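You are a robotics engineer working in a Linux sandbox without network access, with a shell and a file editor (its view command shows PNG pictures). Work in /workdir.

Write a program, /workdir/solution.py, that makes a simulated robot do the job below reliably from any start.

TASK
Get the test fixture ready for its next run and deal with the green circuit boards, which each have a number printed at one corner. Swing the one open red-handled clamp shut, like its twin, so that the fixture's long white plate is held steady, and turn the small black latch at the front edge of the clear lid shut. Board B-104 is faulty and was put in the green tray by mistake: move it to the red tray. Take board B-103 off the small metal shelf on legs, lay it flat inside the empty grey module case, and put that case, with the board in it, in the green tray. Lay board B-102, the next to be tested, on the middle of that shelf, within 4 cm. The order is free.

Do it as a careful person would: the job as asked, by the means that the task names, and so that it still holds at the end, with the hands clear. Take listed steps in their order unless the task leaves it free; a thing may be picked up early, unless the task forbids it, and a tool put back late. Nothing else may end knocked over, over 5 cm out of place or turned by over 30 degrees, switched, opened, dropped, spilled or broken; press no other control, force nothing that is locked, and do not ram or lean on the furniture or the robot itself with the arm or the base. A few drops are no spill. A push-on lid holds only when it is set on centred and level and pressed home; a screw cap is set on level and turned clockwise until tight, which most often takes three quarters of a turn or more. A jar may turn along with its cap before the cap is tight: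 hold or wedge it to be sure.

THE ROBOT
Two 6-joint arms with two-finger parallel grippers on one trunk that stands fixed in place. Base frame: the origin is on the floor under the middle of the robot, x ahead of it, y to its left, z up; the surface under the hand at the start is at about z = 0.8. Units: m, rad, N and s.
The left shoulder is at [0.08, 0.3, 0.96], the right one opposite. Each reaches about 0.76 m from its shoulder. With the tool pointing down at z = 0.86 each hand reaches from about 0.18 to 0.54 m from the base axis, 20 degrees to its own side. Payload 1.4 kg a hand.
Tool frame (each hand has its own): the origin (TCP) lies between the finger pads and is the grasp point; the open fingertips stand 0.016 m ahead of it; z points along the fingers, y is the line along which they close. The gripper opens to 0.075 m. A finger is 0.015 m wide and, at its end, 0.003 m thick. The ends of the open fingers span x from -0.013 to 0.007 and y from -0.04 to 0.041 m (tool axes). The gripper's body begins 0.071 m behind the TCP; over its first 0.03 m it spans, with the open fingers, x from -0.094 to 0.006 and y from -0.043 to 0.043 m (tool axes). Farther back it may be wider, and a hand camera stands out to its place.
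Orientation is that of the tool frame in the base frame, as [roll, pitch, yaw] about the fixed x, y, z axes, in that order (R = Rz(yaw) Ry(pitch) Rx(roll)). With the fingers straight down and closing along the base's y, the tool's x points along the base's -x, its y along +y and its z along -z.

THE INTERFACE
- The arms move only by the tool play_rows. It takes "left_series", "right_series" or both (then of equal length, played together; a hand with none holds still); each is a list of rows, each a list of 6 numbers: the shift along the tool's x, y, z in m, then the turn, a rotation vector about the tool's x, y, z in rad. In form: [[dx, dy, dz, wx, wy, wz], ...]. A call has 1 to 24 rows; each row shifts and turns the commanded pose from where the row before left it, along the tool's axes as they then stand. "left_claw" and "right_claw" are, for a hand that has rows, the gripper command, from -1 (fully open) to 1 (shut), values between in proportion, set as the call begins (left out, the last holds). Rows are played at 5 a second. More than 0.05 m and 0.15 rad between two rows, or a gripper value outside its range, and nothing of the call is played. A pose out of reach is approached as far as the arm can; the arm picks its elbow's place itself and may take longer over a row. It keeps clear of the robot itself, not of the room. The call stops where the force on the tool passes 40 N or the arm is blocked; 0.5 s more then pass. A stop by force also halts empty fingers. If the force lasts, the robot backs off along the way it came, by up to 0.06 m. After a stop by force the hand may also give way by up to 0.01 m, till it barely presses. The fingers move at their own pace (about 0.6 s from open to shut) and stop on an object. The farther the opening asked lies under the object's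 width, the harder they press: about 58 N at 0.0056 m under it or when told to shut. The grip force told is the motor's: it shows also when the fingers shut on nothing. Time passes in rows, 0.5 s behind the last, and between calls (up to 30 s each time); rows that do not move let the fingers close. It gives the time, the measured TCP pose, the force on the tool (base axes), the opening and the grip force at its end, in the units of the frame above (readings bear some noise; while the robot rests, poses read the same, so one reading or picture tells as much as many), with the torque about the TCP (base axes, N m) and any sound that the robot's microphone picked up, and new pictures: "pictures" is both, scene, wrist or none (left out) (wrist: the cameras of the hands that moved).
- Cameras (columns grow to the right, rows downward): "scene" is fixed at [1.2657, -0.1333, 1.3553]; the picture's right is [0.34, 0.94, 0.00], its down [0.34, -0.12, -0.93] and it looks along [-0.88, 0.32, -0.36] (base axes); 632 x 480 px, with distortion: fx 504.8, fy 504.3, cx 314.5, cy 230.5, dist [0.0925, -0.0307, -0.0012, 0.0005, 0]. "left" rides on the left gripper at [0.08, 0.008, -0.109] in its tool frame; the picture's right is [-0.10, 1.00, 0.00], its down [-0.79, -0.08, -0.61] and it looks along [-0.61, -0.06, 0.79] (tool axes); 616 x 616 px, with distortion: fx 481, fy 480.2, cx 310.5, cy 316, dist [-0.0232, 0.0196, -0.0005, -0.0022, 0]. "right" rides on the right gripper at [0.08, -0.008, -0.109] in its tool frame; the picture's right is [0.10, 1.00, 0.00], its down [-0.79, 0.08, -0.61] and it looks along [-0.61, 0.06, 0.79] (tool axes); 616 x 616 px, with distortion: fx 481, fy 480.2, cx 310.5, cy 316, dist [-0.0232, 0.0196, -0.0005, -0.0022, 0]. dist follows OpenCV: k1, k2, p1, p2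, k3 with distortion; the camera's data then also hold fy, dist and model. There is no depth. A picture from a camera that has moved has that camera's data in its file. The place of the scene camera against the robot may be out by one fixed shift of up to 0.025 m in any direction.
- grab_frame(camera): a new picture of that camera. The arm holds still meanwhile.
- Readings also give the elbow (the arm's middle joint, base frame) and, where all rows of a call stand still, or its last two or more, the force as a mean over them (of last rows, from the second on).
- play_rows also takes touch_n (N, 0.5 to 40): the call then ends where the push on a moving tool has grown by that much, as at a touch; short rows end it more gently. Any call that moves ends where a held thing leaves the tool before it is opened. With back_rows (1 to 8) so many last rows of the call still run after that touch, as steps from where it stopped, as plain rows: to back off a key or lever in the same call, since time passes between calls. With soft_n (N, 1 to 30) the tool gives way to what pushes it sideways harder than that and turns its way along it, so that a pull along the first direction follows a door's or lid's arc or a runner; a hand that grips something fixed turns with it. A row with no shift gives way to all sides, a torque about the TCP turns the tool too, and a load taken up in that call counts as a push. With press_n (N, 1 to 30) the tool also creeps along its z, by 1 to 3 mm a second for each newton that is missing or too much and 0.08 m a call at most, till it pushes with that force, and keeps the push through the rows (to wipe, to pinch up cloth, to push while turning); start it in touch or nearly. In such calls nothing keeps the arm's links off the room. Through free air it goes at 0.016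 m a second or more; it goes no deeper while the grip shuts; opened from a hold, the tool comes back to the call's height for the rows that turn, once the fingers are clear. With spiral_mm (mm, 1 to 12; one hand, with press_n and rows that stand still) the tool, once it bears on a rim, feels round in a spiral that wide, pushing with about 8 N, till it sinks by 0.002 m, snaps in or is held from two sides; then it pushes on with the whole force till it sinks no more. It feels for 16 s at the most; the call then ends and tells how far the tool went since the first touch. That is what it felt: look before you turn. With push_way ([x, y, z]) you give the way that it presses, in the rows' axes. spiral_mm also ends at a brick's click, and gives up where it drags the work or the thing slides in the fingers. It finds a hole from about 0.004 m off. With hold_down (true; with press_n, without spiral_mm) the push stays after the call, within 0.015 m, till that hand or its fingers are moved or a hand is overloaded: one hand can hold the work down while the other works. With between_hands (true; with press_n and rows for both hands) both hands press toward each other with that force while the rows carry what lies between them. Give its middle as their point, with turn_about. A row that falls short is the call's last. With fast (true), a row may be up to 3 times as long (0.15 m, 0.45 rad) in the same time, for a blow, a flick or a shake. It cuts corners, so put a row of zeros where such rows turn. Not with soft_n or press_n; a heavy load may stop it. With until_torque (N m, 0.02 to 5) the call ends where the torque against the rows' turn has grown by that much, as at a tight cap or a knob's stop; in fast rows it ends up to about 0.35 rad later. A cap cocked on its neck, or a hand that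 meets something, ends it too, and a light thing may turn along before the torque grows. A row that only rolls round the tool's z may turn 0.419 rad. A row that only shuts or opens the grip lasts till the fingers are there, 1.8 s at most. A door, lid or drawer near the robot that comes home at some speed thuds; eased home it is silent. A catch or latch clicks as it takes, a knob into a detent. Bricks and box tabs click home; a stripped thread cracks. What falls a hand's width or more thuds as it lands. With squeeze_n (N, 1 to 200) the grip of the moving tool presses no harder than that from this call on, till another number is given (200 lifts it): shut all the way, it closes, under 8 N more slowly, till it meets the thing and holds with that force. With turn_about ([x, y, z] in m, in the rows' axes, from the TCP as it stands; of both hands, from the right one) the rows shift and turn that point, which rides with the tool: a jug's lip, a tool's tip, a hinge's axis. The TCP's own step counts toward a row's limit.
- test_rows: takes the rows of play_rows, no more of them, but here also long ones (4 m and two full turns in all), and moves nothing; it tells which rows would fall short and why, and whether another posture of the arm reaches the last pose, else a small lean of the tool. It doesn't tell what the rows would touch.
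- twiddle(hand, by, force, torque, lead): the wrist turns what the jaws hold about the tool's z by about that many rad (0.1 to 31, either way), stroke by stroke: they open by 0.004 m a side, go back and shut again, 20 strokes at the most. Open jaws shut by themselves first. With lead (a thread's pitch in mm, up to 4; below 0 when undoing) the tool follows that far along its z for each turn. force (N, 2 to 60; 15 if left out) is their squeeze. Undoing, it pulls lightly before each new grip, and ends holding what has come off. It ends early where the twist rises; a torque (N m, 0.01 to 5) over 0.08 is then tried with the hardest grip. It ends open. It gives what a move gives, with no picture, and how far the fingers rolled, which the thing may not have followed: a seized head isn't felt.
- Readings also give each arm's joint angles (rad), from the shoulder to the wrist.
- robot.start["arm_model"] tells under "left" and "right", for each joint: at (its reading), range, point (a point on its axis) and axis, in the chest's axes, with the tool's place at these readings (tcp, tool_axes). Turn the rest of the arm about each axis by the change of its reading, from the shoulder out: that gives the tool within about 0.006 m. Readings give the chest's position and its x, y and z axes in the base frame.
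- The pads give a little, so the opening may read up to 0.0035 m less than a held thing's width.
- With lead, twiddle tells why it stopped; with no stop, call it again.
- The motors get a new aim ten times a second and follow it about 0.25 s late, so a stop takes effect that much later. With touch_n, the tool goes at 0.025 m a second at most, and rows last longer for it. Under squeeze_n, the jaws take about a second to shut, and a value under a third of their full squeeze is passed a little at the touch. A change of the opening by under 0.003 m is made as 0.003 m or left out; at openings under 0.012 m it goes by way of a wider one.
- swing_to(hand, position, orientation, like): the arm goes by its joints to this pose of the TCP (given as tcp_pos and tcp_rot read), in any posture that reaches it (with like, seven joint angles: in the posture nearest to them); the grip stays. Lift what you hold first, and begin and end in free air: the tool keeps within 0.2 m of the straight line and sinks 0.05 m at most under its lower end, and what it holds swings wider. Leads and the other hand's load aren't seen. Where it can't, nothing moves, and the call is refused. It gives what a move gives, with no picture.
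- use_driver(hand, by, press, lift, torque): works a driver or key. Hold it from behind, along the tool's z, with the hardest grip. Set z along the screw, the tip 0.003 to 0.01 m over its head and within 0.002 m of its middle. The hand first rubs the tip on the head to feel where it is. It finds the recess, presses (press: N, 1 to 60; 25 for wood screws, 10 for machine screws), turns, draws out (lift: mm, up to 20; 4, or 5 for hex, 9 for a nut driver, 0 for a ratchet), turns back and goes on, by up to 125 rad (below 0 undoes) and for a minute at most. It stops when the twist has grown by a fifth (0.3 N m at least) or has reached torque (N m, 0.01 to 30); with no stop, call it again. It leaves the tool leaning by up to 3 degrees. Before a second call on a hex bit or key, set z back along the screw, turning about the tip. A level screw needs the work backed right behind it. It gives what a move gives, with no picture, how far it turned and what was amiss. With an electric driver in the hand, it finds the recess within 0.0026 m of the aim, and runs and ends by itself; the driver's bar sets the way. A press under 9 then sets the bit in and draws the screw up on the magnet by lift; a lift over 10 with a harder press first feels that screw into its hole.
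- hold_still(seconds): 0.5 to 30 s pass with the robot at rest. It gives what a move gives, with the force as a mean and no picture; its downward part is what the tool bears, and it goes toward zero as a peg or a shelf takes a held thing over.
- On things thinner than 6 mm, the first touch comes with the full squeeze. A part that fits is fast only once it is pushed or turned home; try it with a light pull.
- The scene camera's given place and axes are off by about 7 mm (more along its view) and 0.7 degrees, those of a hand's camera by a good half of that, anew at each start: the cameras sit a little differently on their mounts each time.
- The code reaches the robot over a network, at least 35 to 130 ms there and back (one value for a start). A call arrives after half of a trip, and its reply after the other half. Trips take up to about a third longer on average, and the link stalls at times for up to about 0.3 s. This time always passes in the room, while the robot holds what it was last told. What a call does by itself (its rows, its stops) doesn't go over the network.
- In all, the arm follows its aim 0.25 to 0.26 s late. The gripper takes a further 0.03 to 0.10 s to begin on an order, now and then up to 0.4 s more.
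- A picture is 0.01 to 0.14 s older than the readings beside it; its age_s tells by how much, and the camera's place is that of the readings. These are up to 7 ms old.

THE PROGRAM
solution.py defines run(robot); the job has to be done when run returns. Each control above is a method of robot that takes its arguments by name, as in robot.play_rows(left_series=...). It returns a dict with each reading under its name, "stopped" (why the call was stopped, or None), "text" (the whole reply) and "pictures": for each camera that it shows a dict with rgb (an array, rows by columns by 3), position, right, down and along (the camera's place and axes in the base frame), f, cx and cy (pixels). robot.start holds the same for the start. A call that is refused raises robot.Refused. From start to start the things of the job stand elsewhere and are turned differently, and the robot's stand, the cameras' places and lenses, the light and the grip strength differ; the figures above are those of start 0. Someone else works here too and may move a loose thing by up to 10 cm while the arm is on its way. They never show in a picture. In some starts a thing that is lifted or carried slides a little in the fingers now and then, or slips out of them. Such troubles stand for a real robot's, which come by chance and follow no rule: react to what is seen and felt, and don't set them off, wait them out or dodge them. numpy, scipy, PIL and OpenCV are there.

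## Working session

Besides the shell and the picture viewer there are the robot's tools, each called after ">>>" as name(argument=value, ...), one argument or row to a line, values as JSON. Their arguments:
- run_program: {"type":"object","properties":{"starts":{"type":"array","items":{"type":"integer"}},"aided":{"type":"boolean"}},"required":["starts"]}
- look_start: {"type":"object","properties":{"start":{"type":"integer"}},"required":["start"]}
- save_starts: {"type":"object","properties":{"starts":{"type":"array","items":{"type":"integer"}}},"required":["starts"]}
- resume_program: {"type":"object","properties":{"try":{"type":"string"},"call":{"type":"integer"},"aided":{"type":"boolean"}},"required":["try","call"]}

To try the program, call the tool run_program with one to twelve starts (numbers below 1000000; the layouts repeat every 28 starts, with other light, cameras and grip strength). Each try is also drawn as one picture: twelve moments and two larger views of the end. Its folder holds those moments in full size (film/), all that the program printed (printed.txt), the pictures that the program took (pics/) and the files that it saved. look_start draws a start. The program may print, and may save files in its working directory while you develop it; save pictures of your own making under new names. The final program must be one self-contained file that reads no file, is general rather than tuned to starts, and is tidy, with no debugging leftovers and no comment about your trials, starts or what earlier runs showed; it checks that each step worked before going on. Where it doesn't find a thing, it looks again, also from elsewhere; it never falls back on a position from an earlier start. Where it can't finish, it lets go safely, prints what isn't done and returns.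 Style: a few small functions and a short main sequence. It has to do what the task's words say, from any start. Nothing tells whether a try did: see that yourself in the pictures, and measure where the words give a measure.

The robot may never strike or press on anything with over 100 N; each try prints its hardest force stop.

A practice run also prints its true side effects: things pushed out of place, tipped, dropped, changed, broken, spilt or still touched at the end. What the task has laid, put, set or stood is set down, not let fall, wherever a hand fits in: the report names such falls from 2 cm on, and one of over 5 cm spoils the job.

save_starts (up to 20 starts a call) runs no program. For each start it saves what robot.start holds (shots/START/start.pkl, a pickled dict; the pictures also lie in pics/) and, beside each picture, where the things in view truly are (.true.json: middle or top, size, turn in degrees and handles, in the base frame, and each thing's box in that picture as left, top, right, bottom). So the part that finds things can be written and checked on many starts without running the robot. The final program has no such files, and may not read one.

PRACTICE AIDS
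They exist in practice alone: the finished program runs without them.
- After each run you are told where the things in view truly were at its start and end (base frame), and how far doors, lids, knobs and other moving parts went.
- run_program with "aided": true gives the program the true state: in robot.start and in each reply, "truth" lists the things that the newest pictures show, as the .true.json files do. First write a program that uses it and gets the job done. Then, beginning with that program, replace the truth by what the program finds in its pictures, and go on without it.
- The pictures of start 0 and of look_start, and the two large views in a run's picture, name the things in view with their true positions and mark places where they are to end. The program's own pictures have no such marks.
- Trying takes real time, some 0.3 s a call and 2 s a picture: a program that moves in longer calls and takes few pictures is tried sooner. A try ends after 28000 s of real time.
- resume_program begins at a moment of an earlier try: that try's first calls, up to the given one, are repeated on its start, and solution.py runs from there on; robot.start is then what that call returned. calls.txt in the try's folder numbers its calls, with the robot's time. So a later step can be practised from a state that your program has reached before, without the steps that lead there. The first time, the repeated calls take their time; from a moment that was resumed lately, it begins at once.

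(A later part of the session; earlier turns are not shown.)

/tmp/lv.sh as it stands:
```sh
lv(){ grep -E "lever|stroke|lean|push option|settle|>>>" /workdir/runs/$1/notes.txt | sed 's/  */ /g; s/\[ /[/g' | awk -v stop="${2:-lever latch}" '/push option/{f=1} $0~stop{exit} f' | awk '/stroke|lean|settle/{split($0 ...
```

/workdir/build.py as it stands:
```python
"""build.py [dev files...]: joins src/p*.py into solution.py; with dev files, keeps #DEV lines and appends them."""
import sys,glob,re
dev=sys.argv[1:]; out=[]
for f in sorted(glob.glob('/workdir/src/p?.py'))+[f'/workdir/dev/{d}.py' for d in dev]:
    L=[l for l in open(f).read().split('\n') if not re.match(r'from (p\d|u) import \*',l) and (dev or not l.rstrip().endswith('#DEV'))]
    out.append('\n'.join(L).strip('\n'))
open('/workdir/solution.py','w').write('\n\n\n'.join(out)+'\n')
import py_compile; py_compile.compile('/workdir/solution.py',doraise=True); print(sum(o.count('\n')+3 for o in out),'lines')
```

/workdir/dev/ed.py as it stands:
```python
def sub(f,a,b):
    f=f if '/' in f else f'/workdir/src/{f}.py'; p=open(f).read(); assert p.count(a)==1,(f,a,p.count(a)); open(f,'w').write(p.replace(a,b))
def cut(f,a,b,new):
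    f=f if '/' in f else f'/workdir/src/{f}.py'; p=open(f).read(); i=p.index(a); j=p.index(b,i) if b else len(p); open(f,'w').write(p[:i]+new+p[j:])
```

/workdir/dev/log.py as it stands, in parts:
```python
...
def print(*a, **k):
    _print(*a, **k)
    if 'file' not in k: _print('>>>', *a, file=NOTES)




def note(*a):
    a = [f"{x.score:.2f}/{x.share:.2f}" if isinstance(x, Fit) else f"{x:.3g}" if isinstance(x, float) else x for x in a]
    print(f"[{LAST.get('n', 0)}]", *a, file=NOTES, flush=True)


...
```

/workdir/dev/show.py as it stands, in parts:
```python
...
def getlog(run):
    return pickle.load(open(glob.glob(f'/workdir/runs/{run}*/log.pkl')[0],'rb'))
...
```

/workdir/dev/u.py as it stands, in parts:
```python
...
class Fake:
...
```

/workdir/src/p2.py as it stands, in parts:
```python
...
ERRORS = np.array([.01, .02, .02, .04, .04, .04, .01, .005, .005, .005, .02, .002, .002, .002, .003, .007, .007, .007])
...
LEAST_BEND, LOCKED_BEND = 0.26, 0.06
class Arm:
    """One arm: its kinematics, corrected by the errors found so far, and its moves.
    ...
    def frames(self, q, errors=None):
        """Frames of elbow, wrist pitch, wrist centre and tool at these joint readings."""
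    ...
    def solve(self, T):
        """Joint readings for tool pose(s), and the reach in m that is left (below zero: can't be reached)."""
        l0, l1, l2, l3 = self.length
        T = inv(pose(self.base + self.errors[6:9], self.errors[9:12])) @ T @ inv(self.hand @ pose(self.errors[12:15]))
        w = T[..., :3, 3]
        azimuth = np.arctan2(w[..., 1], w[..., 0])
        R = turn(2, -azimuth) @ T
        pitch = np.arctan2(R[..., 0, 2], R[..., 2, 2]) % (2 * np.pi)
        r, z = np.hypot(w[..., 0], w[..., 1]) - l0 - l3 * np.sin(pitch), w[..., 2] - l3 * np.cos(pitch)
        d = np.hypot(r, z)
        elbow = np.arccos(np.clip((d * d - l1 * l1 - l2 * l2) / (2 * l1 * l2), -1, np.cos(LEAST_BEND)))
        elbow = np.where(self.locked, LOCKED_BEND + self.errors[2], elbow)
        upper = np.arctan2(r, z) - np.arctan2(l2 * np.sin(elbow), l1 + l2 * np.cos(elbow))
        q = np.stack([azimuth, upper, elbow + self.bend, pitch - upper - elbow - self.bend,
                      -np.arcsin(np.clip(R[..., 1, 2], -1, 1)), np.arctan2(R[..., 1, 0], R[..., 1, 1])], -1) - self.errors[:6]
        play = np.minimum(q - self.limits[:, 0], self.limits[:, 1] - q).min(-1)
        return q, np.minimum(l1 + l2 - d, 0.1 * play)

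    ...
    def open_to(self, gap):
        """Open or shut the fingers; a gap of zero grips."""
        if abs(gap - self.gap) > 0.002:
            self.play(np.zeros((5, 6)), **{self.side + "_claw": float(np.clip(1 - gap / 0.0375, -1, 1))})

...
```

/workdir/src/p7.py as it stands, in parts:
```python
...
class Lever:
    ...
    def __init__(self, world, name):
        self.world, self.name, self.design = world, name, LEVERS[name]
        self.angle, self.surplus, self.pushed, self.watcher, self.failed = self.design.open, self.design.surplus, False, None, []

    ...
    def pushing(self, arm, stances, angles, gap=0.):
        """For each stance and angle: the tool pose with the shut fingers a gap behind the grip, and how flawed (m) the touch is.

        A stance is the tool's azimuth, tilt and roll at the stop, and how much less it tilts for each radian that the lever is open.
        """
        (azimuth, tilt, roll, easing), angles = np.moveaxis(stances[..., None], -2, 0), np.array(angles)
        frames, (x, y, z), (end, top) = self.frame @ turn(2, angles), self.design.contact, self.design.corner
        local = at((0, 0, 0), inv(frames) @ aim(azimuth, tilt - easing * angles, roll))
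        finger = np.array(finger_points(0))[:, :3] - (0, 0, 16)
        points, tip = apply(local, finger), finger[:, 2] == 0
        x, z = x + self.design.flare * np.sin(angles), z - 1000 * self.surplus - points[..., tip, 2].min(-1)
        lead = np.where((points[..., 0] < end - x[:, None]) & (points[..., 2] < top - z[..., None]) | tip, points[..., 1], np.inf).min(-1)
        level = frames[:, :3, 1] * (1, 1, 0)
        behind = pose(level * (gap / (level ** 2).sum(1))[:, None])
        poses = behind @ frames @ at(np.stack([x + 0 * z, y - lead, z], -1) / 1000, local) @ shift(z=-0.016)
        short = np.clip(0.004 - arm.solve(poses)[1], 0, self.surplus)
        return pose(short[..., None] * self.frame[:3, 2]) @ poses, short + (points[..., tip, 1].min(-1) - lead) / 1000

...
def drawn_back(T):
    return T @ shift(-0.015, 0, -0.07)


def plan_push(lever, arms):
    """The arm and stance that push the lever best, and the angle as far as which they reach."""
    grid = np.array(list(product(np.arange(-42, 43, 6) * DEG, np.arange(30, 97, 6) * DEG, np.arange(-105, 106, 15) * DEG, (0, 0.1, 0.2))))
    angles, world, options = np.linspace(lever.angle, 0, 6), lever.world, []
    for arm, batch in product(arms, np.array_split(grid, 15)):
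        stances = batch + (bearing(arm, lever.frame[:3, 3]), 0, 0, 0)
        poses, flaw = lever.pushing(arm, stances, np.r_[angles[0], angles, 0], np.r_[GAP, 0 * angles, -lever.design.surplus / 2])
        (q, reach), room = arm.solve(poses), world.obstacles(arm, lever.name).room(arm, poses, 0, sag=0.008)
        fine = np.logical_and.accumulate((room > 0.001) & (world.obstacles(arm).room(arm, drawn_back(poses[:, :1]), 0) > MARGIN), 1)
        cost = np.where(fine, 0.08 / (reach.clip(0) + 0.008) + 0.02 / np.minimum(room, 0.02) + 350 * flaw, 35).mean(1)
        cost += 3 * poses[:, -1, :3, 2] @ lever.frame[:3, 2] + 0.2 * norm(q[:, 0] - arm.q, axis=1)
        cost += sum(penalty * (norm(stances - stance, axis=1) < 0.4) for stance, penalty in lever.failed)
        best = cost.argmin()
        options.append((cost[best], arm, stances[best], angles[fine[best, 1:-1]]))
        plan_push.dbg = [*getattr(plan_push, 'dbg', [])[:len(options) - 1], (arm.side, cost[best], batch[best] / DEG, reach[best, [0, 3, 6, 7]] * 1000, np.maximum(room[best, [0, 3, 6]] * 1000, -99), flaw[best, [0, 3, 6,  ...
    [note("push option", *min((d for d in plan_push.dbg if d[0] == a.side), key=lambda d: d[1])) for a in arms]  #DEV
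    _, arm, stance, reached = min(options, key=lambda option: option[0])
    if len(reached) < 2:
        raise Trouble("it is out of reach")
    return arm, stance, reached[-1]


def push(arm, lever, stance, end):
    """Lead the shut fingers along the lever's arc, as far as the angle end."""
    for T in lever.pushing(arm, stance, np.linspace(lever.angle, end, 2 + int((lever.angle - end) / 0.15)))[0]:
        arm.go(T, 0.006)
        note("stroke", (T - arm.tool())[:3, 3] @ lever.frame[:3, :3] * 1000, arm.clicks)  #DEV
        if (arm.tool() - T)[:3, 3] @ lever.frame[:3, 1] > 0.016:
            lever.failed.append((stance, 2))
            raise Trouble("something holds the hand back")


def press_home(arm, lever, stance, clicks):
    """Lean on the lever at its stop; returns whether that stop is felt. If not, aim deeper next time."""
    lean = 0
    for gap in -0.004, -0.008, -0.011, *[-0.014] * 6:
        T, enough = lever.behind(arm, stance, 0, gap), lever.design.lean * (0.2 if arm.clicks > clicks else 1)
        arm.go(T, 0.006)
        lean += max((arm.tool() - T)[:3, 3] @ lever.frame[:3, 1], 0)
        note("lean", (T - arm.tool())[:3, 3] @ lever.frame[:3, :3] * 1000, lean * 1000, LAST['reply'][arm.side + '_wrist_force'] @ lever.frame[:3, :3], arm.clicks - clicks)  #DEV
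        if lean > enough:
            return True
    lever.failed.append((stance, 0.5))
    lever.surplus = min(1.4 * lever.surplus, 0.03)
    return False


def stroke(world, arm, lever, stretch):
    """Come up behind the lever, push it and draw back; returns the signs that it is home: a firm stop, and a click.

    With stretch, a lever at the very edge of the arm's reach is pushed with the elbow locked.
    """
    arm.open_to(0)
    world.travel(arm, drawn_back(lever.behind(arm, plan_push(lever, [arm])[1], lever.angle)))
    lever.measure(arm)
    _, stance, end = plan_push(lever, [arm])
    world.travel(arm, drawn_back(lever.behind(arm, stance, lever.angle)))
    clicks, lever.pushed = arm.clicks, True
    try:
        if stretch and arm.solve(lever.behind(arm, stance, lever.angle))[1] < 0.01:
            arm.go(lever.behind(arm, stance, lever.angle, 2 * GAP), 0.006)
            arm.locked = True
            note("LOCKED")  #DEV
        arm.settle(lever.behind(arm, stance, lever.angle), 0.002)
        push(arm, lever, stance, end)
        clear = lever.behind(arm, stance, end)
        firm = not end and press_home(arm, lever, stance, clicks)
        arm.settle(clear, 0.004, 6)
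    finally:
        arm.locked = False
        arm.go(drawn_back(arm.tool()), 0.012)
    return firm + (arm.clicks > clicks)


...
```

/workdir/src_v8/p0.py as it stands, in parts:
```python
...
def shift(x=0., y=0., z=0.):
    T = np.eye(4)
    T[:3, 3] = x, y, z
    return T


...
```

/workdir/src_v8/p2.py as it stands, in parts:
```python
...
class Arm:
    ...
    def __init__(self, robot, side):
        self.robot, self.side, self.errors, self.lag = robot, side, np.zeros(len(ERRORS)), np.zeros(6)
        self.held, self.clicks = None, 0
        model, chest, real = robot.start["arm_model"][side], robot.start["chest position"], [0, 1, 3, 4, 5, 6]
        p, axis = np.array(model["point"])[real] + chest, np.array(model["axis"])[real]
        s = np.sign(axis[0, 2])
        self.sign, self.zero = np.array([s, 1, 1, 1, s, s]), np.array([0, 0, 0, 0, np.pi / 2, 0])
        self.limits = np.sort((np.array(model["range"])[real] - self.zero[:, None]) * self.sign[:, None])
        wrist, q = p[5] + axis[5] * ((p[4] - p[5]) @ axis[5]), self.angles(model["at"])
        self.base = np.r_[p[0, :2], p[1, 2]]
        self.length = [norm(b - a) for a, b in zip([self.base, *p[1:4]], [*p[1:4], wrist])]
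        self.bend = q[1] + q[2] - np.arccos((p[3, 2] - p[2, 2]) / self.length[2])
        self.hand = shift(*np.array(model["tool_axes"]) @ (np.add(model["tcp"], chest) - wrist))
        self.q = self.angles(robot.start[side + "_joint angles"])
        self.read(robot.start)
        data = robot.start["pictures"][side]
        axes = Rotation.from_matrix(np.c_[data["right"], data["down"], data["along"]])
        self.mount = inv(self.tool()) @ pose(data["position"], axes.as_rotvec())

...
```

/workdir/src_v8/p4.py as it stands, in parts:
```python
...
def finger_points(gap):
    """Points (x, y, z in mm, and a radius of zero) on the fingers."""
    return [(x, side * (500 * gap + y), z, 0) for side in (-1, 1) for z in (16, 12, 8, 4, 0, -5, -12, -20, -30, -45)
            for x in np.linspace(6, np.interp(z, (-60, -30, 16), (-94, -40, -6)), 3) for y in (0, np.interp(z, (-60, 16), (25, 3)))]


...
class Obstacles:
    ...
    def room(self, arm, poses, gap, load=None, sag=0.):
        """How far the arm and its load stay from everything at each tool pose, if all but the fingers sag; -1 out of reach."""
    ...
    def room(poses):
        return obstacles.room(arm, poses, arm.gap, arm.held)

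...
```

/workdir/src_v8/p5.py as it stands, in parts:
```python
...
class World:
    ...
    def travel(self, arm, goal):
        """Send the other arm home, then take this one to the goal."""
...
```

```bash
cd /workdir; sed 's/  */ /g' runs/044_start300/notes.txt | grep -vE "push option|look#" | sed -n '1,105p' | cut -c1-110
```

```text
[5] shelf view 0.70/0.75 0.70/0.75 0.69/0.75 0.50/0.65 [ 13.7 -14.8 1.8] [ 13.7 -14.8 1.9] [ 13.8 -15.1 1.7] [
[7] shelf view 0.70/0.75 0.70/0.75 0.68/0.75 [-0.1 -1.7 2.4] [-0.1 -1.7 2.4] [ 0. -2.1 2.2]
[9] lever clamp 0.656 58 [ 0.2 -1.8 -5.4] #2 TRUE 58.0 err [19.1 -6.9 -5.4]
[13] lever clamp 0.607 58 [2.3 1.1 2.4] #3 TRUE 58.0 err [21.4 -5.9 -3.1]
[15] settle [2.9 0.1 5.6] [-0.6 0.1 0.2]
[16] settle [-0.4 1.5 -1.7] [ 0.2 0.4 -0.1]
[17] settle [-0.5 -0.4 -5.8] [ 0.9 0.1 -0.4]
[18] settle [-1. -1.9 -5.2] [ 0.6 -0.4 -0.1]
[19] stroke [ 6.1 -1.9 1. ] 0
[20] stroke [13. 0.1 -1.4] 0
[21] stroke [10.8 -5.7 0.1] 0
[22] stroke [-1.6 -0.4 -0.3] 0
[23] stroke [-9.7 4.6 1.4] 0
[24] stroke [5.7 0.2 0.4] 0
[25] stroke [16.7 0.4 1. ] 0
[26] stroke [ 8.3 -1.1 -2.9] 0
[27] lean [9.4 0.7 1.3] 0 [-0.4 -3.1 -9.8] 0
[28] lean [-0.9 0.2 -1.7] 0 [0.8 2.9 7.6] 0
[29] lean [ 7.4 3.7 -0.7] 0 [1.3 0.8 3.5] 0
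[30] lean [ 7.8 -1.3 -1.4] 1.28 [-1.6 0.9 3.3] 0
[31] lean [8.1 0.2 0.2] 1.28 [-2. -3.3 -8.4] 0
[32] lean [-10.1 -0.3 -2.2] 1.58 [-0.9 -2. -5.5] 0
[33] lean [-8.1 1. -0.1] 1.58 [ 1. -2.2 -4.8] 0
[34] lean [ 2.9 0.2 -2.2] 1.58 [1.2 2.5 7.4] 0
[35] lean [12.2 0.5 0.1] 1.58 [-0.5 -2.4 -7.5] 0
[36] settle [-0.7 -0.2 -9.3] [ 0.8 0. -0.1]
[37] settle [-0.2 -0.3 9.3] [-0.6 0.1 0.2]
[38] settle [-0.8 -0.2 -0.7] [-0.1 0. 0.1]
[40] lever clamp 0.631 4 [ 2. 0.8 -0.4] #4 TRUE 1.8 err [23.4 -5. -3.4]
[42] lever clamp 0.593 2 [ 4.9 -2.2 -0.3] #5 TRUE 1.8 err [28.3 -7.2 -3.7]
[45] LOCKED
[46] settle [5. 4.3 3.8] [-0.8 -0.1 0.3]
[47] settle [ 3.6 0.3 -30.5] [ 2.5 1.7 -0.6]
[48] settle [ 3.8 0.3 -0.8] [-0.3 -0. 0.2]
[49] settle [ 3.1 -0.3 20.8] [-2. -1.1 0.7]
[50] stroke [-49. -8.3 3.6] 0
[51] stroke [-1.1 -8.6 6.2] 0
[52] lean [-11.5 -7.2 5.3] 7.17 [-4.5 -0.6 -5.5] 0
[53] lean [-63.6 -7.8 2.1] 14.9 [2.1 2.2 3.3] 0
[54] lean [-92. -10.3 -0.6] 25.2 [3.4 1.8 3.2] 0
[55] lean [-83.6 -12.5 1.1] 37.7 [1.3 1.2 0.2] 0
[56] lean [-85.3 -11.1 0.5] 48.8 [2.2 1.3 3.8] 0
[57] lean [-68.8 -10.4 2.4] 59.2 [1.9 1.7 2.3] 0
[58] settle [ -6. -11.9 81.8] [-6.2 -4.4 2.4]
[59] settle [-3.8 -8.5 73.7] [-5.2 -3.7 2. ]
[60] STOPPED time: 337.6
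left_tcp_pos: [0.7939, 0.0656, 1.0898]
left_tcp_rot: [1.271, 0.468, 0.897]
left_wrist_force: [0.3, -0.3, 0.3]
left_ft_torque: [-0.04, -0.1, -0.04]
left_finger_gap: 0.0
left_gripper_force: 38.3
left_joint angles: [0.311, 1.4, 0.0, 0.25, -0.353, 1.354, -1.025]
left_elbow: [0.3272, 0.214, 1.005]
left hand out of reach, approached as far as the arm can: row 2 (row 2: the arm is stretched; 
>>> clamp: stopped in row 3 (left hand): the arm was blocked; the commanded pose is now the measured one
[65] shelf view 0.68/0.75 0.68/0.75 0.68/0.75 0.67/0.75 [ 0.2 -0.1 0.6] [ 0.1 -0.1 0.6] [ 0.1 -0.1 0.6] [ 0.4 
[67] shelf view 0.68/0.75 0.68/0.75 0.68/0.75 0.67/0.75 [1.4 0.9 1.1] [1.4 0.9 1.1] [1.4 0.9 1.1] [1.5 0.5 0.9
[69] lever clamp 0.734 2 [ 3.8 2. -2.8] #8 TRUE 1.8 err [23.7 -1.8 -2.8]
[71] lever clamp 0.59 0 [ 4. -1.5 -1.2] #9 TRUE 1.8 err [27.8 -3.4 -4. ]
[74] settle [ 2.4 1.7 -28.6] [ 1.5 1.3 -0.4]
[75] settle [-1.2 3.7 3.8] [0.2 0.5 0.2]
[76] settle [0.8 2.1 2.8] [-0.3 0.1 -0. ]
[77] settle [-1.1 0.9 13.1] [-0.9 -0.5 0.1]
[78] stroke [-10.9 0.3 -1. ] 0
[79] stroke [-0. -0.6 -0.9] 0
[80] lean [ 1.4 0.1 -0.2] 0 [-0.2 -0.5 -1.2] 0
[81] lean [ 1. -0.3 -2.4] 0.317 [-1.3 2.9 6.9] 0
[82] lean [ 2.3 -2.2 -0. ] 2.47 [-0.3 1.4 -1.2] 0
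[83] lean [-6.1 1.4 -2.2] 2.47 [ 0.2 4.7 11.5] 0
[84] lean [-8. 0.3 -1.3] 2.47 [ 1. -0.5 1.9] 0
[85] lean [-1.3 0.7 -0.3] 2.47 [ 0.9 -1.1 -5.5] 0
[86] lean [ 1.8 -1.5 -2. ] 3.99 [-0.9 1.7 6.9] 0
[87] lean [-3. -1.3 -0.8] 5.32 [0.8 0.5 0.4] 0
[88] lean [-3.2 -1.2 -0.3] 6.48 [ 0.9 -0.3 -2.4] 0
[89] settle [-0.5 1.4 -1.2] [-0.1 0.3 -0.1]
[91] lever clamp 0.573 0 [ 1.2 -0.7 0.5] #10 TRUE 1.8 err [29. -4.1 -3.6]
[93] lever clamp 0.577 2 [-0.7 -2.2 -1.4] #11 TRUE 1.8 err [28.2 -6.3 -5. ]
[96] LOCKED
[97] settle [ 4.5 3.9 -10. ] [ 0.8 0.6 -0.1]
[98] settle [3.5 0.7 8.9] [-0.6 -0.4 0.3]
[99] settle [ 2.2 -0.6 -47.5] [ 3.7 2. -1. ]
[100] settle [ 3.7 0.6 -8.7] [ 0.2 0.5 -0. ]
[101] stroke [-17.3 -5.7 4.6] 0
[102] stroke [-69.8 -8.3 -0. ] 0
[103] lean [-63.4 -12.2 1.9] 12.2 [9.4 2.5 2.6] 0
[104] lean [-10.3 -15.5 7.4] 27.7 [ 0.4 -0.7 -3.7] 0
[105] lean [ 25.4 -16.1 8. ] 43.8 [0.6 3.1 4.2] 0
[106] lean [-23.5 -21.4 9. ] 65.1 [4.4 2.7 3.7] 0
[107] settle [ 2.8 -0.2 12.5] [-2.8 -0.7 0.9]
[108] settle [ 2. -1.7 -44.9] [ 2.9 1.7 -0.3]
[109] settle [ -0.2 -3.3 -68.5] [ 6.1 2.9 -1.8]
[110] settle [ 1.8 -3.8 -33.7] [ 2.9 1. -0.7]
[111] settle [ -0. -3.3 -65.9] [ 6. 2.9 -1.6]
[112] settle [ 1.5 -3.8 -39.5] [ 3.6 1.4 -1.1]
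[115] lever clamp 0.528 6 [-3.8 -1.9 -1.1] #12 TRUE 1.8 err [24.5 -8.2 -6.1]
[117] lever clamp 0.593 2 [ 4.1 -0.5 1.6] #13 TRUE 1.8 err [28.5 -8.7 -4.5]
[120] settle [ -0.1 -0.2 -20. ] [ 1.8 1.2 -0.5]
[121] settle [-2.7 0.6 -5.9] [ 0.1 0.2 -0.2]
[122] settle [ -0.4 -0.3 -11.1] [0.6 0.4 0. ]
[123] settle [-1.4 -0.6 -2.3] [ 0.3 -0. -0.1]
[124] stroke [-2.7 4.2 -2.7] 0
[125] stroke [-7.9 0.5 -1. ] 0
[126] lean [ 5.2 3.2 -2.1] 0 [2.5 1.3 2.5] 0
[127] lean [ 5.3 -0.8 -0.9] 0.828 [-1.9 0.5 -3.8] 0
```

```bash
cd /workdir; cat > dev/t108.py <<'EOF'
from show import *
np.set_printoptions(precision=3,suppress=True,linewidth=220)
D=getlog(sys.argv[1]); a,b=int(sys.argv[2]),int(sys.argv[3]); arm=Arm(Fake(D['start']),'left')
for t in D['trace']:
    if a<=t['n']<=b:
        z=lambda q: arm.frames(q,0*ERRORS)[-1][2,3]*1000
        print(t['n'],len(t['path'])-1,'from aim',t['aims'][0][1:4],'%.0f'%z(t['aims'][0]),'to',t['aims'][-1][1:4],'%.0f'%z(t['aims'][-1]),'path end %.0f'%z(t['path'][-1]),'got',t['motors'][:5],'%.0f'%z(t['motors']),[x[60:170] for x in t['text'] if 'reach' in x], [x[:60] for x in t['text'] if x.strip() and 'reach' not in x and 'allow' not in x])
EOF
./py dev/t108.py 044_start300 45 60;./py dev/t108.py 044_start300 96 112; sed -n '183,200p' runs/044_start300/calls.txt | tr '\n' ';'
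```

```text
45 13 from aim [ 1.332  0.741 -0.506] 935 to [ 1.446  0.504 -0.382] 935 path end 945 got [-0.283  1.473  0.471 -0.361  0.239] 926 [] []
46 4 from aim [ 1.448  0.484 -0.371] 941 to [ 1.516  0.294 -0.283] 962 path end 945 got [-0.291  1.543  0.279 -0.281  0.225] 949 ['w 2 (row 2: the arm is stretched; short by 0.011 m and 0.017 rad)'] []
47 2 from aim [ 1.518  0.292 -0.283] 961 to [ 1.509  0.313 -0.277] 957 path end 945 got [-0.297  1.58   0.274 -0.246  0.222] 915 ['w 2 (row 2: the arm is stretched; short by 0.005 m and 0.017 rad)'] []
48 6 from aim [ 1.555  0.287 -0.256] 929 to [ 1.509  0.313 -0.29 ] 960 path end 945 got [-0.297  1.536  0.304 -0.291  0.224] 944 ['w 2 (row 2: the arm is stretched; short by 0.006 m and 0.017 rad)'] []
49 1 from aim [ 1.511  0.313 -0.29 ] 958 to [ 1.509  0.296 -0.278] 965 path end 945 got [-0.298  1.525  0.276 -0.288  0.224] 966 [] []
50 4 from aim [ 1.509  0.289 -0.278] 969 to [ 1.551  0.313 -0.277] 924 path end 945 got [-0.298  1.506  0.262 -0.316  0.224] 994 ['w 1 (row 1: the arm is stretched; short by 0.005 m and 0.0 rad)'] []
51 9 from aim [ 1.531  0.275 -0.306] 966 to [ 1.555  0.313 -0.287] 924 path end 945 got [-0.3    1.543  0.271 -0.253  0.224] 946 ['w 2 (row 2: the arm is stretched; short by 0.034 m and 0.052 rad)'] []
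52 3 from aim [ 1.555  0.284 -0.263] 933 to [ 1.555  0.313 -0.3  ] 927 path end 945 got [-0.309  1.518  0.309 -0.295  0.215] 956 ['w 2 (row 2: the arm is stretched; short by 0.018 m and 0.017 rad)'] []
53 3 from aim [ 1.543  0.313 -0.3  ] 936 to [ 1.562  0.294 -0.287] 928 path end 945 got [-0.316  1.471  0.284 -0.311  0.21 ] 1008 ['w 2 (row 2: the arm is stretched; short by 0.007 m and 0.0 rad)'] []
54 11 from aim [ 1.496  0.294 -0.301] 982 to [ 1.555  0.311 -0.287] 925 path end 945 got [-0.318  1.443  0.265 -0.302  0.211] 1037 ['w 1 (row 1: the arm is stretched; short by 0.01 m and 0.017 rad)'] []
55 16 from aim [ 1.468  0.278 -0.292] 1009 to [ 1.555  0.313 -0.287] 924 path end 945 got [-0.321  1.468  0.255 -0.323  0.201] 1028 ['w 2 (row 2: the arm is stretched; short by 0.012 m and 0.017 rad)'] []
56 15 from aim [ 1.493  0.268 -0.313] 1001 to [ 1.555  0.313 -0.287] 924 path end 945 got [-0.323  1.442  0.286 -0.312  0.201] 1030 ['w 2 (row 2: the arm is stretched; short by 0.012 m and 0.017 rad)'] []
57 15 from aim [ 1.467  0.299 -0.302] 1002 to [ 1.562  0.313 -0.287] 918 path end 945 got [-0.323  1.47   0.269 -0.297  0.201] 1014 ['w 2 (row 2: the arm is stretched; short by 0.009 m and 0.017 rad)'] []
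58 12 from aim [ 1.495  0.282 -0.287] 986 to [ 1.555  0.313 -0.288] 924 path end 945 got [-0.318  1.456  0.276 -0.321  0.213] 1027 ['w 2 (row 2: the arm is stretched; short by 0.023 m and 0.035 rad)'] []
59 14 from aim [ 1.481  0.289 -0.311] 999 to [ 1.555  0.313 -0.288] 924 path end 945 got [-0.312  1.461  0.276 -0.304  0.217] 1018 ['w 2 (row 2: the arm is stretched; short by 0.023 m and 0.035 rad)'] []
60 13 from aim [ 1.486  0.289 -0.294] 990 to [ 1.555  0.313 -0.288] 924 path end 945 got [-0.311  1.4    0.25  -0.353  0.217] 1089 ['w 2 (row 2: the arm is stretched; short by 0.023 m and 0.035 rad)'] ['stops so far: 1', 'stopped in row 3 (left hand): the arm was blocked; the comma']
96 12 from aim [ 1.334  0.739 -0.501] 933 to [ 1.448  0.512 -0.386] 931 path end 945 got [-0.278  1.438  0.506 -0.379  0.243] 940 [] ['stops so far: 1']
97 2 from aim [ 1.448  0.512 -0.386] 931 to [ 1.516  0.294 -0.283] 962 path end 945 got [-0.288  1.541  0.309 -0.278  0.234] 935 ['w 2 (row 2: the arm is stretched; short by 0.021 m and 0.035 rad)'] ['stops so far: 1']
98 2 from aim [ 1.516  0.296 -0.283] 961 to [ 1.509  0.287 -0.283] 971 path end 945 got [-0.293  1.527  0.293 -0.279  0.231] 954 ['w 2 (row 2: the arm is stretched; short by 0.008 m and 0.017 rad)'] ['stops so far: 1']
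99 2 from aim [ 1.509  0.287 -0.283] 971 to [ 1.552  0.306 -0.277] 928 path end 945 got [-0.295  1.609  0.262 -0.241  0.231] 897 ['w 2 (row 2: the arm is stretched; short by 0.007 m and 0.017 rad)'] ['stops so far: 1']
100 8 from aim [ 1.584  0.275 -0.251] 912 to [ 1.509  0.313 -0.29 ] 959 path end 945 got [-0.295  1.553  0.288 -0.278  0.222] 936 ['w 2 (row 2: the arm is stretched; short by 0.007 m and 0.017 rad)'] ['stops so far: 1']
101 3 from aim [ 1.528  0.301 -0.288] 951 to [ 1.509  0.313 -0.276] 956 path end 945 got [-0.3    1.545  0.258 -0.298  0.218] 962 ['w 2 (row 2: the arm is stretched; short by 0.005 m and 0.017 rad)'] ['stops so far: 1']
102 4 from aim [ 1.52   0.271 -0.288] 972 to [ 1.555  0.313 -0.287] 924 path end 945 got [-0.304  1.524  0.227 -0.382  0.211] 1015 ['w 2 (row 2: the arm is stretched; short by 0.01 m and 0.017 rad)'] ['stops so far: 1']
103 12 from aim [ 1.549  0.24  -0.372] 986 to [ 1.555  0.313 -0.287] 924 path end 945 got [-0.304  1.529  0.232 -0.382  0.21 ] 1008 ['w 1 (row 1: the arm is stretched; short by 0.018 m and 0.017 rad)'] ['stops so far: 1']
104 11 from aim [ 1.554  0.245 -0.372] 980 to [ 1.555  0.313 -0.287] 924 path end 945 got [-0.304  1.557  0.274 -0.337  0.206] 955 ['w 1 (row 1: the arm is stretched; short by 0.02 m and 0.017 rad)'] ['stops so far: 1']
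105 4 from aim [ 1.555  0.287 -0.327] 947 to [ 1.52   0.313 -0.279] 949 path end 945 got [-0.307  1.576  0.276 -0.255  0.206] 919 ['w 1 (row 1: the arm is stretched; short by 0.003 m and 0.0 rad)'] ['stops so far: 1']
106 6 from aim [ 1.551  0.289 -0.265] 934 to [ 1.513  0.313 -0.299] 959 path end 945 got [-0.305  1.536  0.257 -0.293  0.192] 968 ['w 2 (row 2: the arm is stretched; short by 0.007 m and 0.0 rad)'] ['stops so far: 1']
107 4 from aim [ 1.513  0.27  -0.299] 980 to [ 1.555  0.313 -0.287] 924 path end 945 got [-0.3    1.58   0.213 -0.295  0.206] 957 ['w 2 (row 2: the arm is stretched; short by 0.01 m and 0.017 rad)'] ['stops so far: 1']
108 3 from aim [ 1.555  0.226 -0.287] 967 to [ 1.513  0.313 -0.287] 956 path end 945 got [-0.298  1.606  0.281 -0.279  0.225] 900 ['w 2 (row 2: the arm is stretched; short by 0.007 m and 0.017 rad)'] ['stops so far: 1']
109 8 from aim [ 1.581  0.294 -0.287] 914 to [ 1.513  0.313 -0.299] 958 path end 945 got [-0.298  1.639  0.246 -0.216  0.236] 876 ['w 2 (row 2: the arm is stretched; short by 0.007 m and 0.0 rad)'] ['stops so far: 1']
110 12 from aim [ 1.614  0.259 -0.226] 891 to [ 1.513  0.313 -0.3  ] 959 path end 945 got [-0.298  1.585  0.284 -0.267  0.234] 911 ['w 2 (row 2: the arm is stretched; short by 0.007 m and 0.017 rad)'] ['stops so far: 1']
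111 6 from aim [ 1.56   0.297 -0.277] 925 to [ 1.513  0.313 -0.3  ] 959 path end 945 got [-0.298  1.634  0.248 -0.215  0.234] 879 ['w 2 (row 2: the arm is stretched; short by 0.007 m and 0.017 rad)'] ['stops so far: 1']
112 11 from aim [ 1.609  0.261 -0.225] 893 to [ 1.513  0.313 -0.3  ] 959 path end 945 got [-0.298  1.585  0.293 -0.262  0.234] 905 ['w 2 (row 2: the arm is stretched; short by 0.007 m and 0.017 rad)'] ['stops so far: 1']
183 323.0 s play_rows;184 324.1 s play_rows;185 325.1 s play_rows;186 326.2 s play_rows;187 327.0 s play_rows;188 328.5 s play_rows;189 329.5 s play_rows;190 330.4 s play_rows;191 331.2 s play_rows;192 332.2 s play_rows;193 333.1 s play_rows;194 334.1 s play_rows;195 335.1 s play_rows;196 336.1 s play_rows;197 337.6 s play_rows;198 340.9 s play_rows;199 344.3 s play_rows;200 348.8 s play_rows;
```

```bash
cd /workdir; rm -rf src; cp -r src_v8 src; sed -n '/^def finger_points/,/^class Obst/p' src/p4.py; sed -n '/^class Obst/,$p' src/p4.py; grep -n "LEAST_BEND" src/*.py dev/mock.py
```

```text
def finger_points(gap):
    """Points (x, y, z in mm, and a radius of zero) on the fingers."""
    return [(x, side * (500 * gap + y), z, 0) for side in (-1, 1) for z in (16, 12, 8, 4, 0, -5, -12, -20, -30, -45)
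            for x in np.linspace(6, np.interp(z, (-60, -30, 16), (-94, -40, -6)), 3) for y in (0, np.interp(z, (-60, 16), (25, 3)))]


def hand_spheres(arm, gap):
    """Spheres (x, y, z, radius in mm) that cover the fingers, the gripper and its camera."""
    plate = [(x, y * max(500 * gap + 14, 27), -72, 19) for x in np.linspace(-84, -4, 4) for y in np.linspace(-1, 1, 5)]
    return finger_points(gap) + plate + [(-44, 0, z, 37) for z in (-105, -135, -165)] + [(*1000 * arm.mount[:3, 3], 24), (50, 0, -109, 18), (15, 0, -109, 25)]


def arm_spheres(arm, q, gap):
    """Centres and radii of spheres that cover the arm from the elbow on, at joint readings q."""
    elbow, pitch, wrist, tool = arm.frames(q)
    parts = [(elbow, [(0, 0, z, 48) for z in np.linspace(0, 1000 * arm.length[2], 7)]), (pitch, [(0, 0, 0, 55)]),
             (wrist, [(x, 0, 0, 42) for x in (0, -40, -72)]), (tool, hand_spheres(arm, gap))]
    centres = np.concatenate([apply(frame, np.array(spheres)[:, :3] / 1000) for frame, spheres in parts], -2)
    return centres, np.concatenate([np.array(spheres)[:, 3] / 1000 for _, spheres in parts])


class Obstacles:
class Obstacles:
    """Groups of boxes, each group in a frame of its own."""

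    def __init__(self, groups):
        self.groups = [(inv(frame), np.array(boxes, np.float32).reshape(-1, 3, 2)) for frame, boxes in groups]

    def distance(self, points):
        """From each point to the nearest box; below zero inside one."""
        nearest = np.full(points.shape[:-1], 1, np.float32)
        for frame, boxes in self.groups:
            local = (frame[:3, :3] @ points.reshape(-1, 3).T + frame[:3, 3:]).astype(np.float32)
            for box in boxes:
                out = np.maximum(box[:, :1] - local, local - box[:, 1:])
                distance = np.sqrt((np.maximum(out, 0) ** 2).sum(0)) + np.minimum(out.max(0), 0)
                nearest = np.minimum(nearest, distance.reshape(nearest.shape))
        return nearest

    def room(self, arm, poses, gap, load=None, sag=0.):
        """How far the arm and its load stay from everything at each tool pose, if all but the fingers sag; -1 out of reach."""
        q, reach = arm.solve(poses)
        room, reached = np.full(reach.shape, -1.), reach > -0.003
        if reached.any():
            centres, radii = arm_spheres(arm, q[reached], gap)
            room[reached] = (self.distance(centres - np.outer(radii > 0, (0, 0, sag))) - radii - 0.6 * sag * (radii > 0)).min(-1)
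            if load:
                room[reached] = np.minimum(room[reached], self.distance(apply(poses[reached] @ load.pose, load.shape.ends[:, 0])).min(-1))
        return room


def bearing(arm, point):
    return np.arctan2(point[..., 1] - arm.base[1], point[..., 0] - arm.base[0])


def waypoints(arm, T):
    """Poses drawn back and raised from T; a load stays as level as it is."""
    radial = bearing(arm, T[:3, 3])
    turns = [T, turn(2, radial - np.arctan2(-T[0, 1], T[1, 1])) @ T] + ([] if arm.held else [aim(radial, 0.3), aim(radial, 0.8)])
    return [at(T[:3, 3] + (-back * np.cos(radial), -back * np.sin(radial), up), R)
            for R in turns for back in (-0.06, 0, 0.05, 0.11, 0.2) for up in (0, 0.03, 0.07, 0.13, 0.2)]


def route(arm, goal, obstacles):
    """The legs of a free way to the goal, or None; a load is carried low."""
    def room(poses):
        return obstacles.room(arm, poses, arm.gap, arm.held)

    def free(poses):
        allowed = room(ends) - 0.002 + 0.2 * norm(poses[:, None, :3, 3] - ends[:, :3, 3], axis=2)
        return (room(poses) > np.clip(allowed.min(1), -0.5, MARGIN)).all()

    ends = np.array([arm.tool(), goal])
    nodes = np.array(waypoints(arm, ends[0]) + waypoints(arm, goal))
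    nodes = np.concatenate([ends, nodes[room(nodes) > MARGIN]])
    features = np.c_[nodes[:, :3, 3], 0.05 * arm.solve(nodes)[0]]
    height = (nodes[:, 2, 3] - TABLE) * (10 if arm.held else 0)
    cost, checked = norm(features[:, None] - features, axis=2) * (1 + height[:, None] + height) + 0.05, set()
    for _ in range(600 if room(ends)[1] > -0.01 else 0):
        length, after = dijkstra(cost, indices=1, return_predecessors=True)
        if np.isinf(length[0]):
            break
        stops = [0]
        while stops[-1] != 1:
            stops.append(after[stops[-1]])
        for leg in set(zip(stops, stops[1:])) - checked:
            checked.add(leg)
            if not free(arm.between(*nodes[list(leg)], 0.015)):
                cost[leg] = cost[leg[::-1]] = np.inf
        if np.isfinite(cost[stops[:-1], stops[1:]]).all():
            return nodes[stops[1:]]
src/p2.py:6:LEAST_BEND = 0.26
src/p2.py:72:        elbow = np.arccos(np.clip((d * d - l1 * l1 - l2 * l2) / (2 * l1 * l2), -1, np.cos(LEAST_BEND)))
src/p2.py:102:        rows = 1 + 7 * abs(np.diff(1 / np.maximum(q[:, 2] - self.bend, LEAST_BEND)))
```

```bash
cd /workdir; cat > /tmp/e1.py <<'EOF'
from ed import *
sub('p2','LEAST_BEND = 0.26\n','LEAST_BENDS = 0.26, 0.38\n')
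sub('p2','self.held, self.clicks = None, 0','self.held, self.clicks, self.least_bend = None, 0, LEAST_BENDS[0]')
sub('p2','''        d = np.hypot(r, z)
        elbow = np.arccos(np.clip((d * d - l1 * l1 - l2 * l2) / (2 * l1 * l2), -1, np.cos(LEAST_BEND)))''','''        d, longest = np.hypot(r, z), abs(l1 + l2 * np.exp(1j * self.least_bend))
        elbow = np.arccos(np.clip((d * d - l1 * l1 - l2 * l2) / (2 * l1 * l2), -1, np.cos(self.least_bend)))''')
sub('p2','np.minimum(l1 + l2 - d, 0.1 * play)','np.minimum(longest + 0.004 - d, 0.1 * play)')
sub('p2','np.maximum(q[:, 2] - self.bend, LEAST_BEND)','np.maximum(q[:, 2] - self.bend, self.least_bend)')
sub('p7','''        self.angle, self.surplus, self.pushed, self.watcher, self.failed = self.design.open, self.design.surplus, False, None, []''',
'''        self.angle, self.surplus, self.opening = self.design.open, self.design.surplus, 0
        self.pushed, self.watcher, self.failed = False, None, []''')
sub('p7','the tool pose with the shut fingers a gap behind the grip','the tool pose with a fingertip a gap behind the grip')
sub('p7','''        finger = np.array(finger_points(0))[:, :3] - (0, 0, 16)
''','''        finger = np.array([point[:3] for point in finger_points(self.opening) if point[1] < 30]) - (0, -500 * self.opening, 16)
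''')
sub('p7','local) @ shift(z=-0.016)','local) @ shift(0, self.opening / 2, -0.016)')
sub('p7','arm.solve(poses)[1], 0, self.surplus)','arm.solve(poses)[1], 0, self.surplus + 0.005)')
sub('p7','.room(arm, poses, 0, sag=0.008)','.room(arm, poses, lever.opening, sag=0.008)')
sub('p7','drawn_back(poses[:, :1]), 0)','drawn_back(poses[:, :1]), lever.opening)')
sub('p7','Lead the shut fingers along','Lead the fingertip along')
sub('p7','''returns whether that stop is felt. If not, aim deeper next time."""''','''returns whether that stop is felt.

    If not, aim deeper next time; at the edge of reach, with one open finger, which gets farther, and the elbow bent otherwise.
    """''')
sub('p7','''    lever.surplus = min(1.4 * lever.surplus, 0.03)
''','''    lever.surplus = min(1.4 * lever.surplus, 0.03)
    if arm.solve(T)[1] < 0.005:
        lever.opening, arm.least_bend = 0.075, sum(LEAST_BENDS) - arm.least_bend
        note("REACH", arm.least_bend)  #DEV
''')
sub('p7','''    arm.open_to(0)
    world.travel(arm, drawn''','''    arm.open_to(lever.opening)
    world.travel(arm, drawn''')
EOF
PYTHONPATH=dev python3 /tmp/e1.py; python3 build.py log res
```

```text
1474 lines
```

>>> resume_program(
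  try="runs/041_start300",
  call=137,
  aided=true,
)

```text
start 300: the program ran to its end; ended at 599 s after 205 calls; force stops 0; side effects: none; picture: runs/045_start300/film.png
truly, at the start (base frame, m): console-side clamp lever middle [0.78, 0.091, 0.932], turned to 58.0 degrees (shut 0.0, open 58.0); lid latch middle [0.677, -0.366, 0.936], turned to 90.0 degrees (shut 0.0, open 90.0); circuit board middle [0.4, -0.33, 0.813], turned 90.0 degrees; red tray top [0.34, 0.106, 0.803], turned -112.0 degrees; circuit board middle [0.566, -0.064, 0.97], turned 128.0 degrees; grey module case middle [0.425, -0.153, 0.807], turned -62.0 degrees; green tray top [0.4, -0.33, 0.803], turned 90.0 degrees; circuit board middle [0.277, -0.139, 0.809], turned -101.0 degrees; pick-off shelf top [0.59, -0.074, 0.961], turned 90.0 degrees; pass tray middle [0.4, -0.33, 0.811], turned 90.0 degrees; emergency stop button middle [0.51, 0.335, 0.886], slid to 0.0 (shut 0.0, open 0.008); flash button middle [0.502, 0.248, 0.835], slid to -0.0 (shut 0.0, open 0.004); programming plug middle [0.5, 0.195, 0.847], turned 90.0 degrees; reset button middle [0.505, 0.425, 0.867], slid to -0.0 (shut 0.0, open 0.004); start button middle [0.505, 0.465, 0.867], slid to -0.0 (shut 0.0, open 0.004); reject tray middle [0.34, 0.106, 0.811], turned -112.0 degrees
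truly, at the end (base frame, m): console-side clamp lever middle [0.78, 0.045, 0.955], turned to 1.8 degrees (shut 0.0, open 58.0); lid latch middle [0.677, -0.366, 0.936], turned to 90.0 degrees (shut 0.0, open 90.0); circuit board middle [0.338, 0.11, 0.813], turned 157.0 degrees; red tray top [0.34, 0.106, 0.803], turned -112.0 degrees; circuit board middle [0.399, -0.331, 0.815], turned 0.0 degrees; grey module case middle [0.407, -0.33, 0.811], turned -90.0 degrees; green tray top [0.4, -0.33, 0.803], turned 90.0 degrees; circuit board middle [0.277, -0.139, 0.809], turned -101.0 degrees; pick-off shelf top [0.59, -0.074, 0.961], turned 90.0 degrees; console-side clamp arm middle [0.78, 0.023, 0.915], turned to 0.2 degrees (shut 0.0, open 90.0); programming lead middle [0.622, 0.123, 0.813]; module cover middle [0.57, 0.085, 0.818], turned 93.0 degrees; electronics module middle [0.562, 0.085, 0.81], turned 93.0 degrees; flash button middle [0.502, 0.248, 0.835], slid to -0.0 (shut 0.0, open 0.004); pass tray middle [0.4, -0.33, 0.811], turned 90.0 degrees; emergency stop button middle [0.51, 0.335, 0.886], slid to 0.0 (shut 0.0, open 0.008)
truly, parts that move: console-side clamp lever turns from 0 (shut) to 58 (open) degrees: 58 at the start, 1.6 to 58 on the way, 1.8 at the end; lid latch turns from 0 (shut) to 90 (open) degrees: 90 at the start, 90 to 90 on the way, 90 at the end; emergency stop button slides from 0 (shut) to 8 (open) mm: 0 at the start, 0 to 0 on the way, 0 at the end; flash button slides from 0 (shut) to 4 (open) mm: -0 at the start, -0 to -0 on the way, -0 at the end; reset button slides from 0 (shut) to 4 (open) mm: -0 at the start, -0 to -0 on the way, -0 at the end; start button slides from 0 (shut) to 4 (open) mm: -0 at the start, -0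 to -0 on the way, -0 at the end; console-side clamp arm turns from 0 (shut) to 90 (open) degrees: 88 at the start, 0.2 to 88 on the way, 0.2 at the end; air regulator knob turns from 0 (shut) to 270 (open) degrees: 225 at the start, 225 to 225 on the way, 225 at the end
False
```

```bash
cd /workdir; . /tmp/lv.sh; lv 045_start300 | awk '!s[$0]++' | cut -c1-330 | head -42
```

```text
[1] push option left 2.93 [-18 84 90 11] [27 26 21 19] [18 23 9] [4 2 0 0]
[9] lever clamp 0.664 58 [-0 -3 -4] #2 TRUE 58 err [17 -6 -4]
[10] push option left 5 [-18 84 90 11] [11 9 4 3] [17 22 9] [4 2 0 2]
[13] lever clamp 0.603 58 [3 1 1] #3 TRUE 58 err [20 -5 -2]
[13] push option left 6.15 [-18 84 90 11] [8 6 3 3] [18 23 11] [4 2 2 5 ]
[15]se[1 1 4] se[-0 1 -0] st[5 2 -0] st[6 -1 -0] st[8 -4 0] st[-2 1 -0] st[-4 1 1] st[16 0 -0] st[12 0 0] st[4 -0 0] le[3 1 0] le[-8 0 -0] le[2 -1 0 ] le[6 0 -0] le[-2 0 -0] le[-1 1 -0] le[3 1 -1] le[-0 2 -0 ] le[-5 1 -1] se[-9 -6 1] se[-8 -8 0] se[-7 -7 0] se[-8 -7 -0] se[-7 -7 -0] se[-8 -3 -0] 
[41] lever clamp 0.688 26 [1 1 -1 ] #4 TRUE 25 err [22 -3 -3]
[41] push option left 8.39 [-24 96 105 0] [4 3 3 3] [11 15 11] [0 4 9 11]
[42] push option left 8.39 [-24 96 105 0] [4 3 3 3] [11 15 11] [0 4 9 11]
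[44] lever clamp 0.668 24 [3 0 -0] #5 TRUE 25 err [25 -2 -4]
[44] push option left 9.39 [-24 96 105 0] [3 3 3 3] [12 15 12] [3 7 12 14]
[46]se[0 0 -0] st[-0 -0 -0] st[3 -2 1] st[3 -3 1] st[-0 1 -0] le[-2 0 -0] le[-7 0 -2] le[-8 -1 -0] le[-1 -1 -0 ] le[-0 -2 -0] le[-0 -1 0 ] le[-2 -1 -0] le[-0 -0 -0] le[-1 -0 -0] se[1 -1 -5] se[0 -0 -4] se[-0 0 4] se[-0 0 4] se[0 0 3] 
[66] lever clamp 0.699 0 [-0 0 2] #6 TRUE 1 err [25 -1 -2]
[66] push option left 12 [-12 96 75 0] [3 3 3 3] [16 15 15] [16 18 18 20]
[68] lever clamp 0.578 0 [-0 -0 -0] #7 TRUE 1 err [24 -1 -2]
[68] push option left 12 [-12 96 75 0] [3 3 3 3] [16 15 15] [16 18 18 20]
[71]se[0 -1 -14] se[-1 -0 1] se[-0 -1 -0] st[2 0 -0] st[1 -0 -1] le[8 0 1] le[-4 -0 -2] le[-3 -1 0] le[-1 1 -2] le[-6 1 -1 ] le[3 -0 -0] le[2 -0 -1 ] le[7 0 0] le[-19 -2 -3] se[-5 1 2] se[-4 1 4] se[-5 1 7] se[-5 1 0] se[-4 2 -0] se[-5 2 1] 
[92] lever clamp 0.566 -2 [2 2 -0] #8 TRUE 1 err [26 0 -3]
[92] push option left 14 [-24 96 105 0] [3 3 3 3] [17 12 12] [19 21 21 23]
[94] lever clamp 0.694 -2 [-1 -0 -1] #9 TRUE 1 err [25 0 -4]
[94] push option left 14 [-24 96 105 0] [3 3 3 3] [16 12 12] [18 20 20 22]
[96]se[-0 -1 4] se[-0 0 2] se[-1 -0 2] se[0 -0 1] st[4 0 -1] st[2 -0 -0] le[0 0 -0] le[0 -0 -1] le[-0 -0 -0] le[-0 0 -1] le[-0 0 -1 ] le[0 0 -0] le[0 0 -1] le[-0 0 -0] le[-0 0 -1] se[0 -0 -0] 
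[113] lever clamp 0.705 0 [-1 -0 1] #10 TRUE 1 err [24 -0 -2]
[113] push option left 13 [-12 96 75 0] [3 3 3 3] [16 15 15 ] [16 18 18 20]
[115] lever clamp 0.597 -4 [-0 4 1] #11 TRUE 1 err [24 3 -1]
[115] push option left 12 [-12 96 75 0] [3 3 3 3] [15 14 14] [15 17 17 19]
[118]se[-0 -1 -10] se[-1 -1 -1] se[-0 -1 -1] se[-0 -1 2] st[12 1 -1] st[-5 -0 0] le[7 0 -1] le[1 0 -1] le[2 -0 1 ] le[-7 0 -3] le[3 2 0] le[-7 -0 -2] le[-9 -0 -0] le[-3 -0 -0] le[1 -0 0] se[-8 1 6] se[-4 2 16] se[-4 2 6] se[-4 2 -4] se[-5 2 0 ] se[-4 2 1] 
[140] lever clamp 0.598 -2 [-0 -1 -1 ] #12 TRUE 1 err [23 2 -2]
[140] push option left 14 [-24 96 105 0] [3 3 3 3] [16 10 10] [16 18 18 20]
[142] lever clamp 0.689 0 [0 -2 -1] #13 TRUE 1 err [24 0 -4]
[142] push option left 14 [-24 96 105 0] [3 3 3 3] [16 11 11] [17 19 19 21 ]
[144]se[0 -0 1] st[3 1 -1] st[4 0 -0 ] le[4 -0 -0] le[-3 1 -0] le[-3 0 -1] le[-0 -0 -0] le[1 -0 0] le[-0 -0 0] le[-1 -0 -1] le[-1 0 -1] le[-2 -0 -1] se[-0 -2 -5] se[0 0 -9] se[0 0 1] 
[160] lever clamp 0.698 0 [0 0 0] #14 TRUE 1 err [24 0 -3]
[160] push option left 13 [-12 96 75 0] [3 3 3 3] [16 15 15] [16 18 18 20]
[162] lever clamp 0.596 -2 [-1 1 0] #15 TRUE 1 err [23 1 -2]
[162] push option left 13 [-12 96 75 0] [3 3 3 3] [15 14 14] [15 17 17 19]
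[165]se[0 -0 -22] se[-0 0 -1] st[-5 1 -0] st[12 0 0 ] le[9 1 -0] le[0 1 -0] le[-1 -1 -0] le[0 1 -0] le[1 1 -2] le[2 1 -0] le[7 1 -1] le[1 1 -1] le[-4 0 -0] se[-6 0 -23] se[-5 1 8] se[-4 1 -1] se[-5 1 1] se[-5 1 -0] se[-5 1 -0] 
[185] lever clamp 0.545 -2 [0 1 -0] #16 TRUE 1 err [23 2 -3]
[185] push option left 14 [-24 96 105 0] [3 3 3 3] [16 10 10] [16 18 18 20]
[187] lever clamp 0.682 -2 [2 -2 -0] #17 TRUE 1 err [26 0 -3]
[187] push option left 15 [-24 96 105 0] [3 3 3 3] [16 12 12] [19 21 21 23 ]
[189]se[-1 -2 -0] se[-1 -2 0] se[-0 -0 0] st[-0 2 -1] st[0 2 -1] le[2 -0 -0] le[1 3 -1] le[0 -0 -1] le[0 -0 -0] le[0 -0 -0] le[0 0 -0] le[0 -0 -0] le[-0 -0 -1] le[0 0 -0] se[-0 -1 -1] 
```

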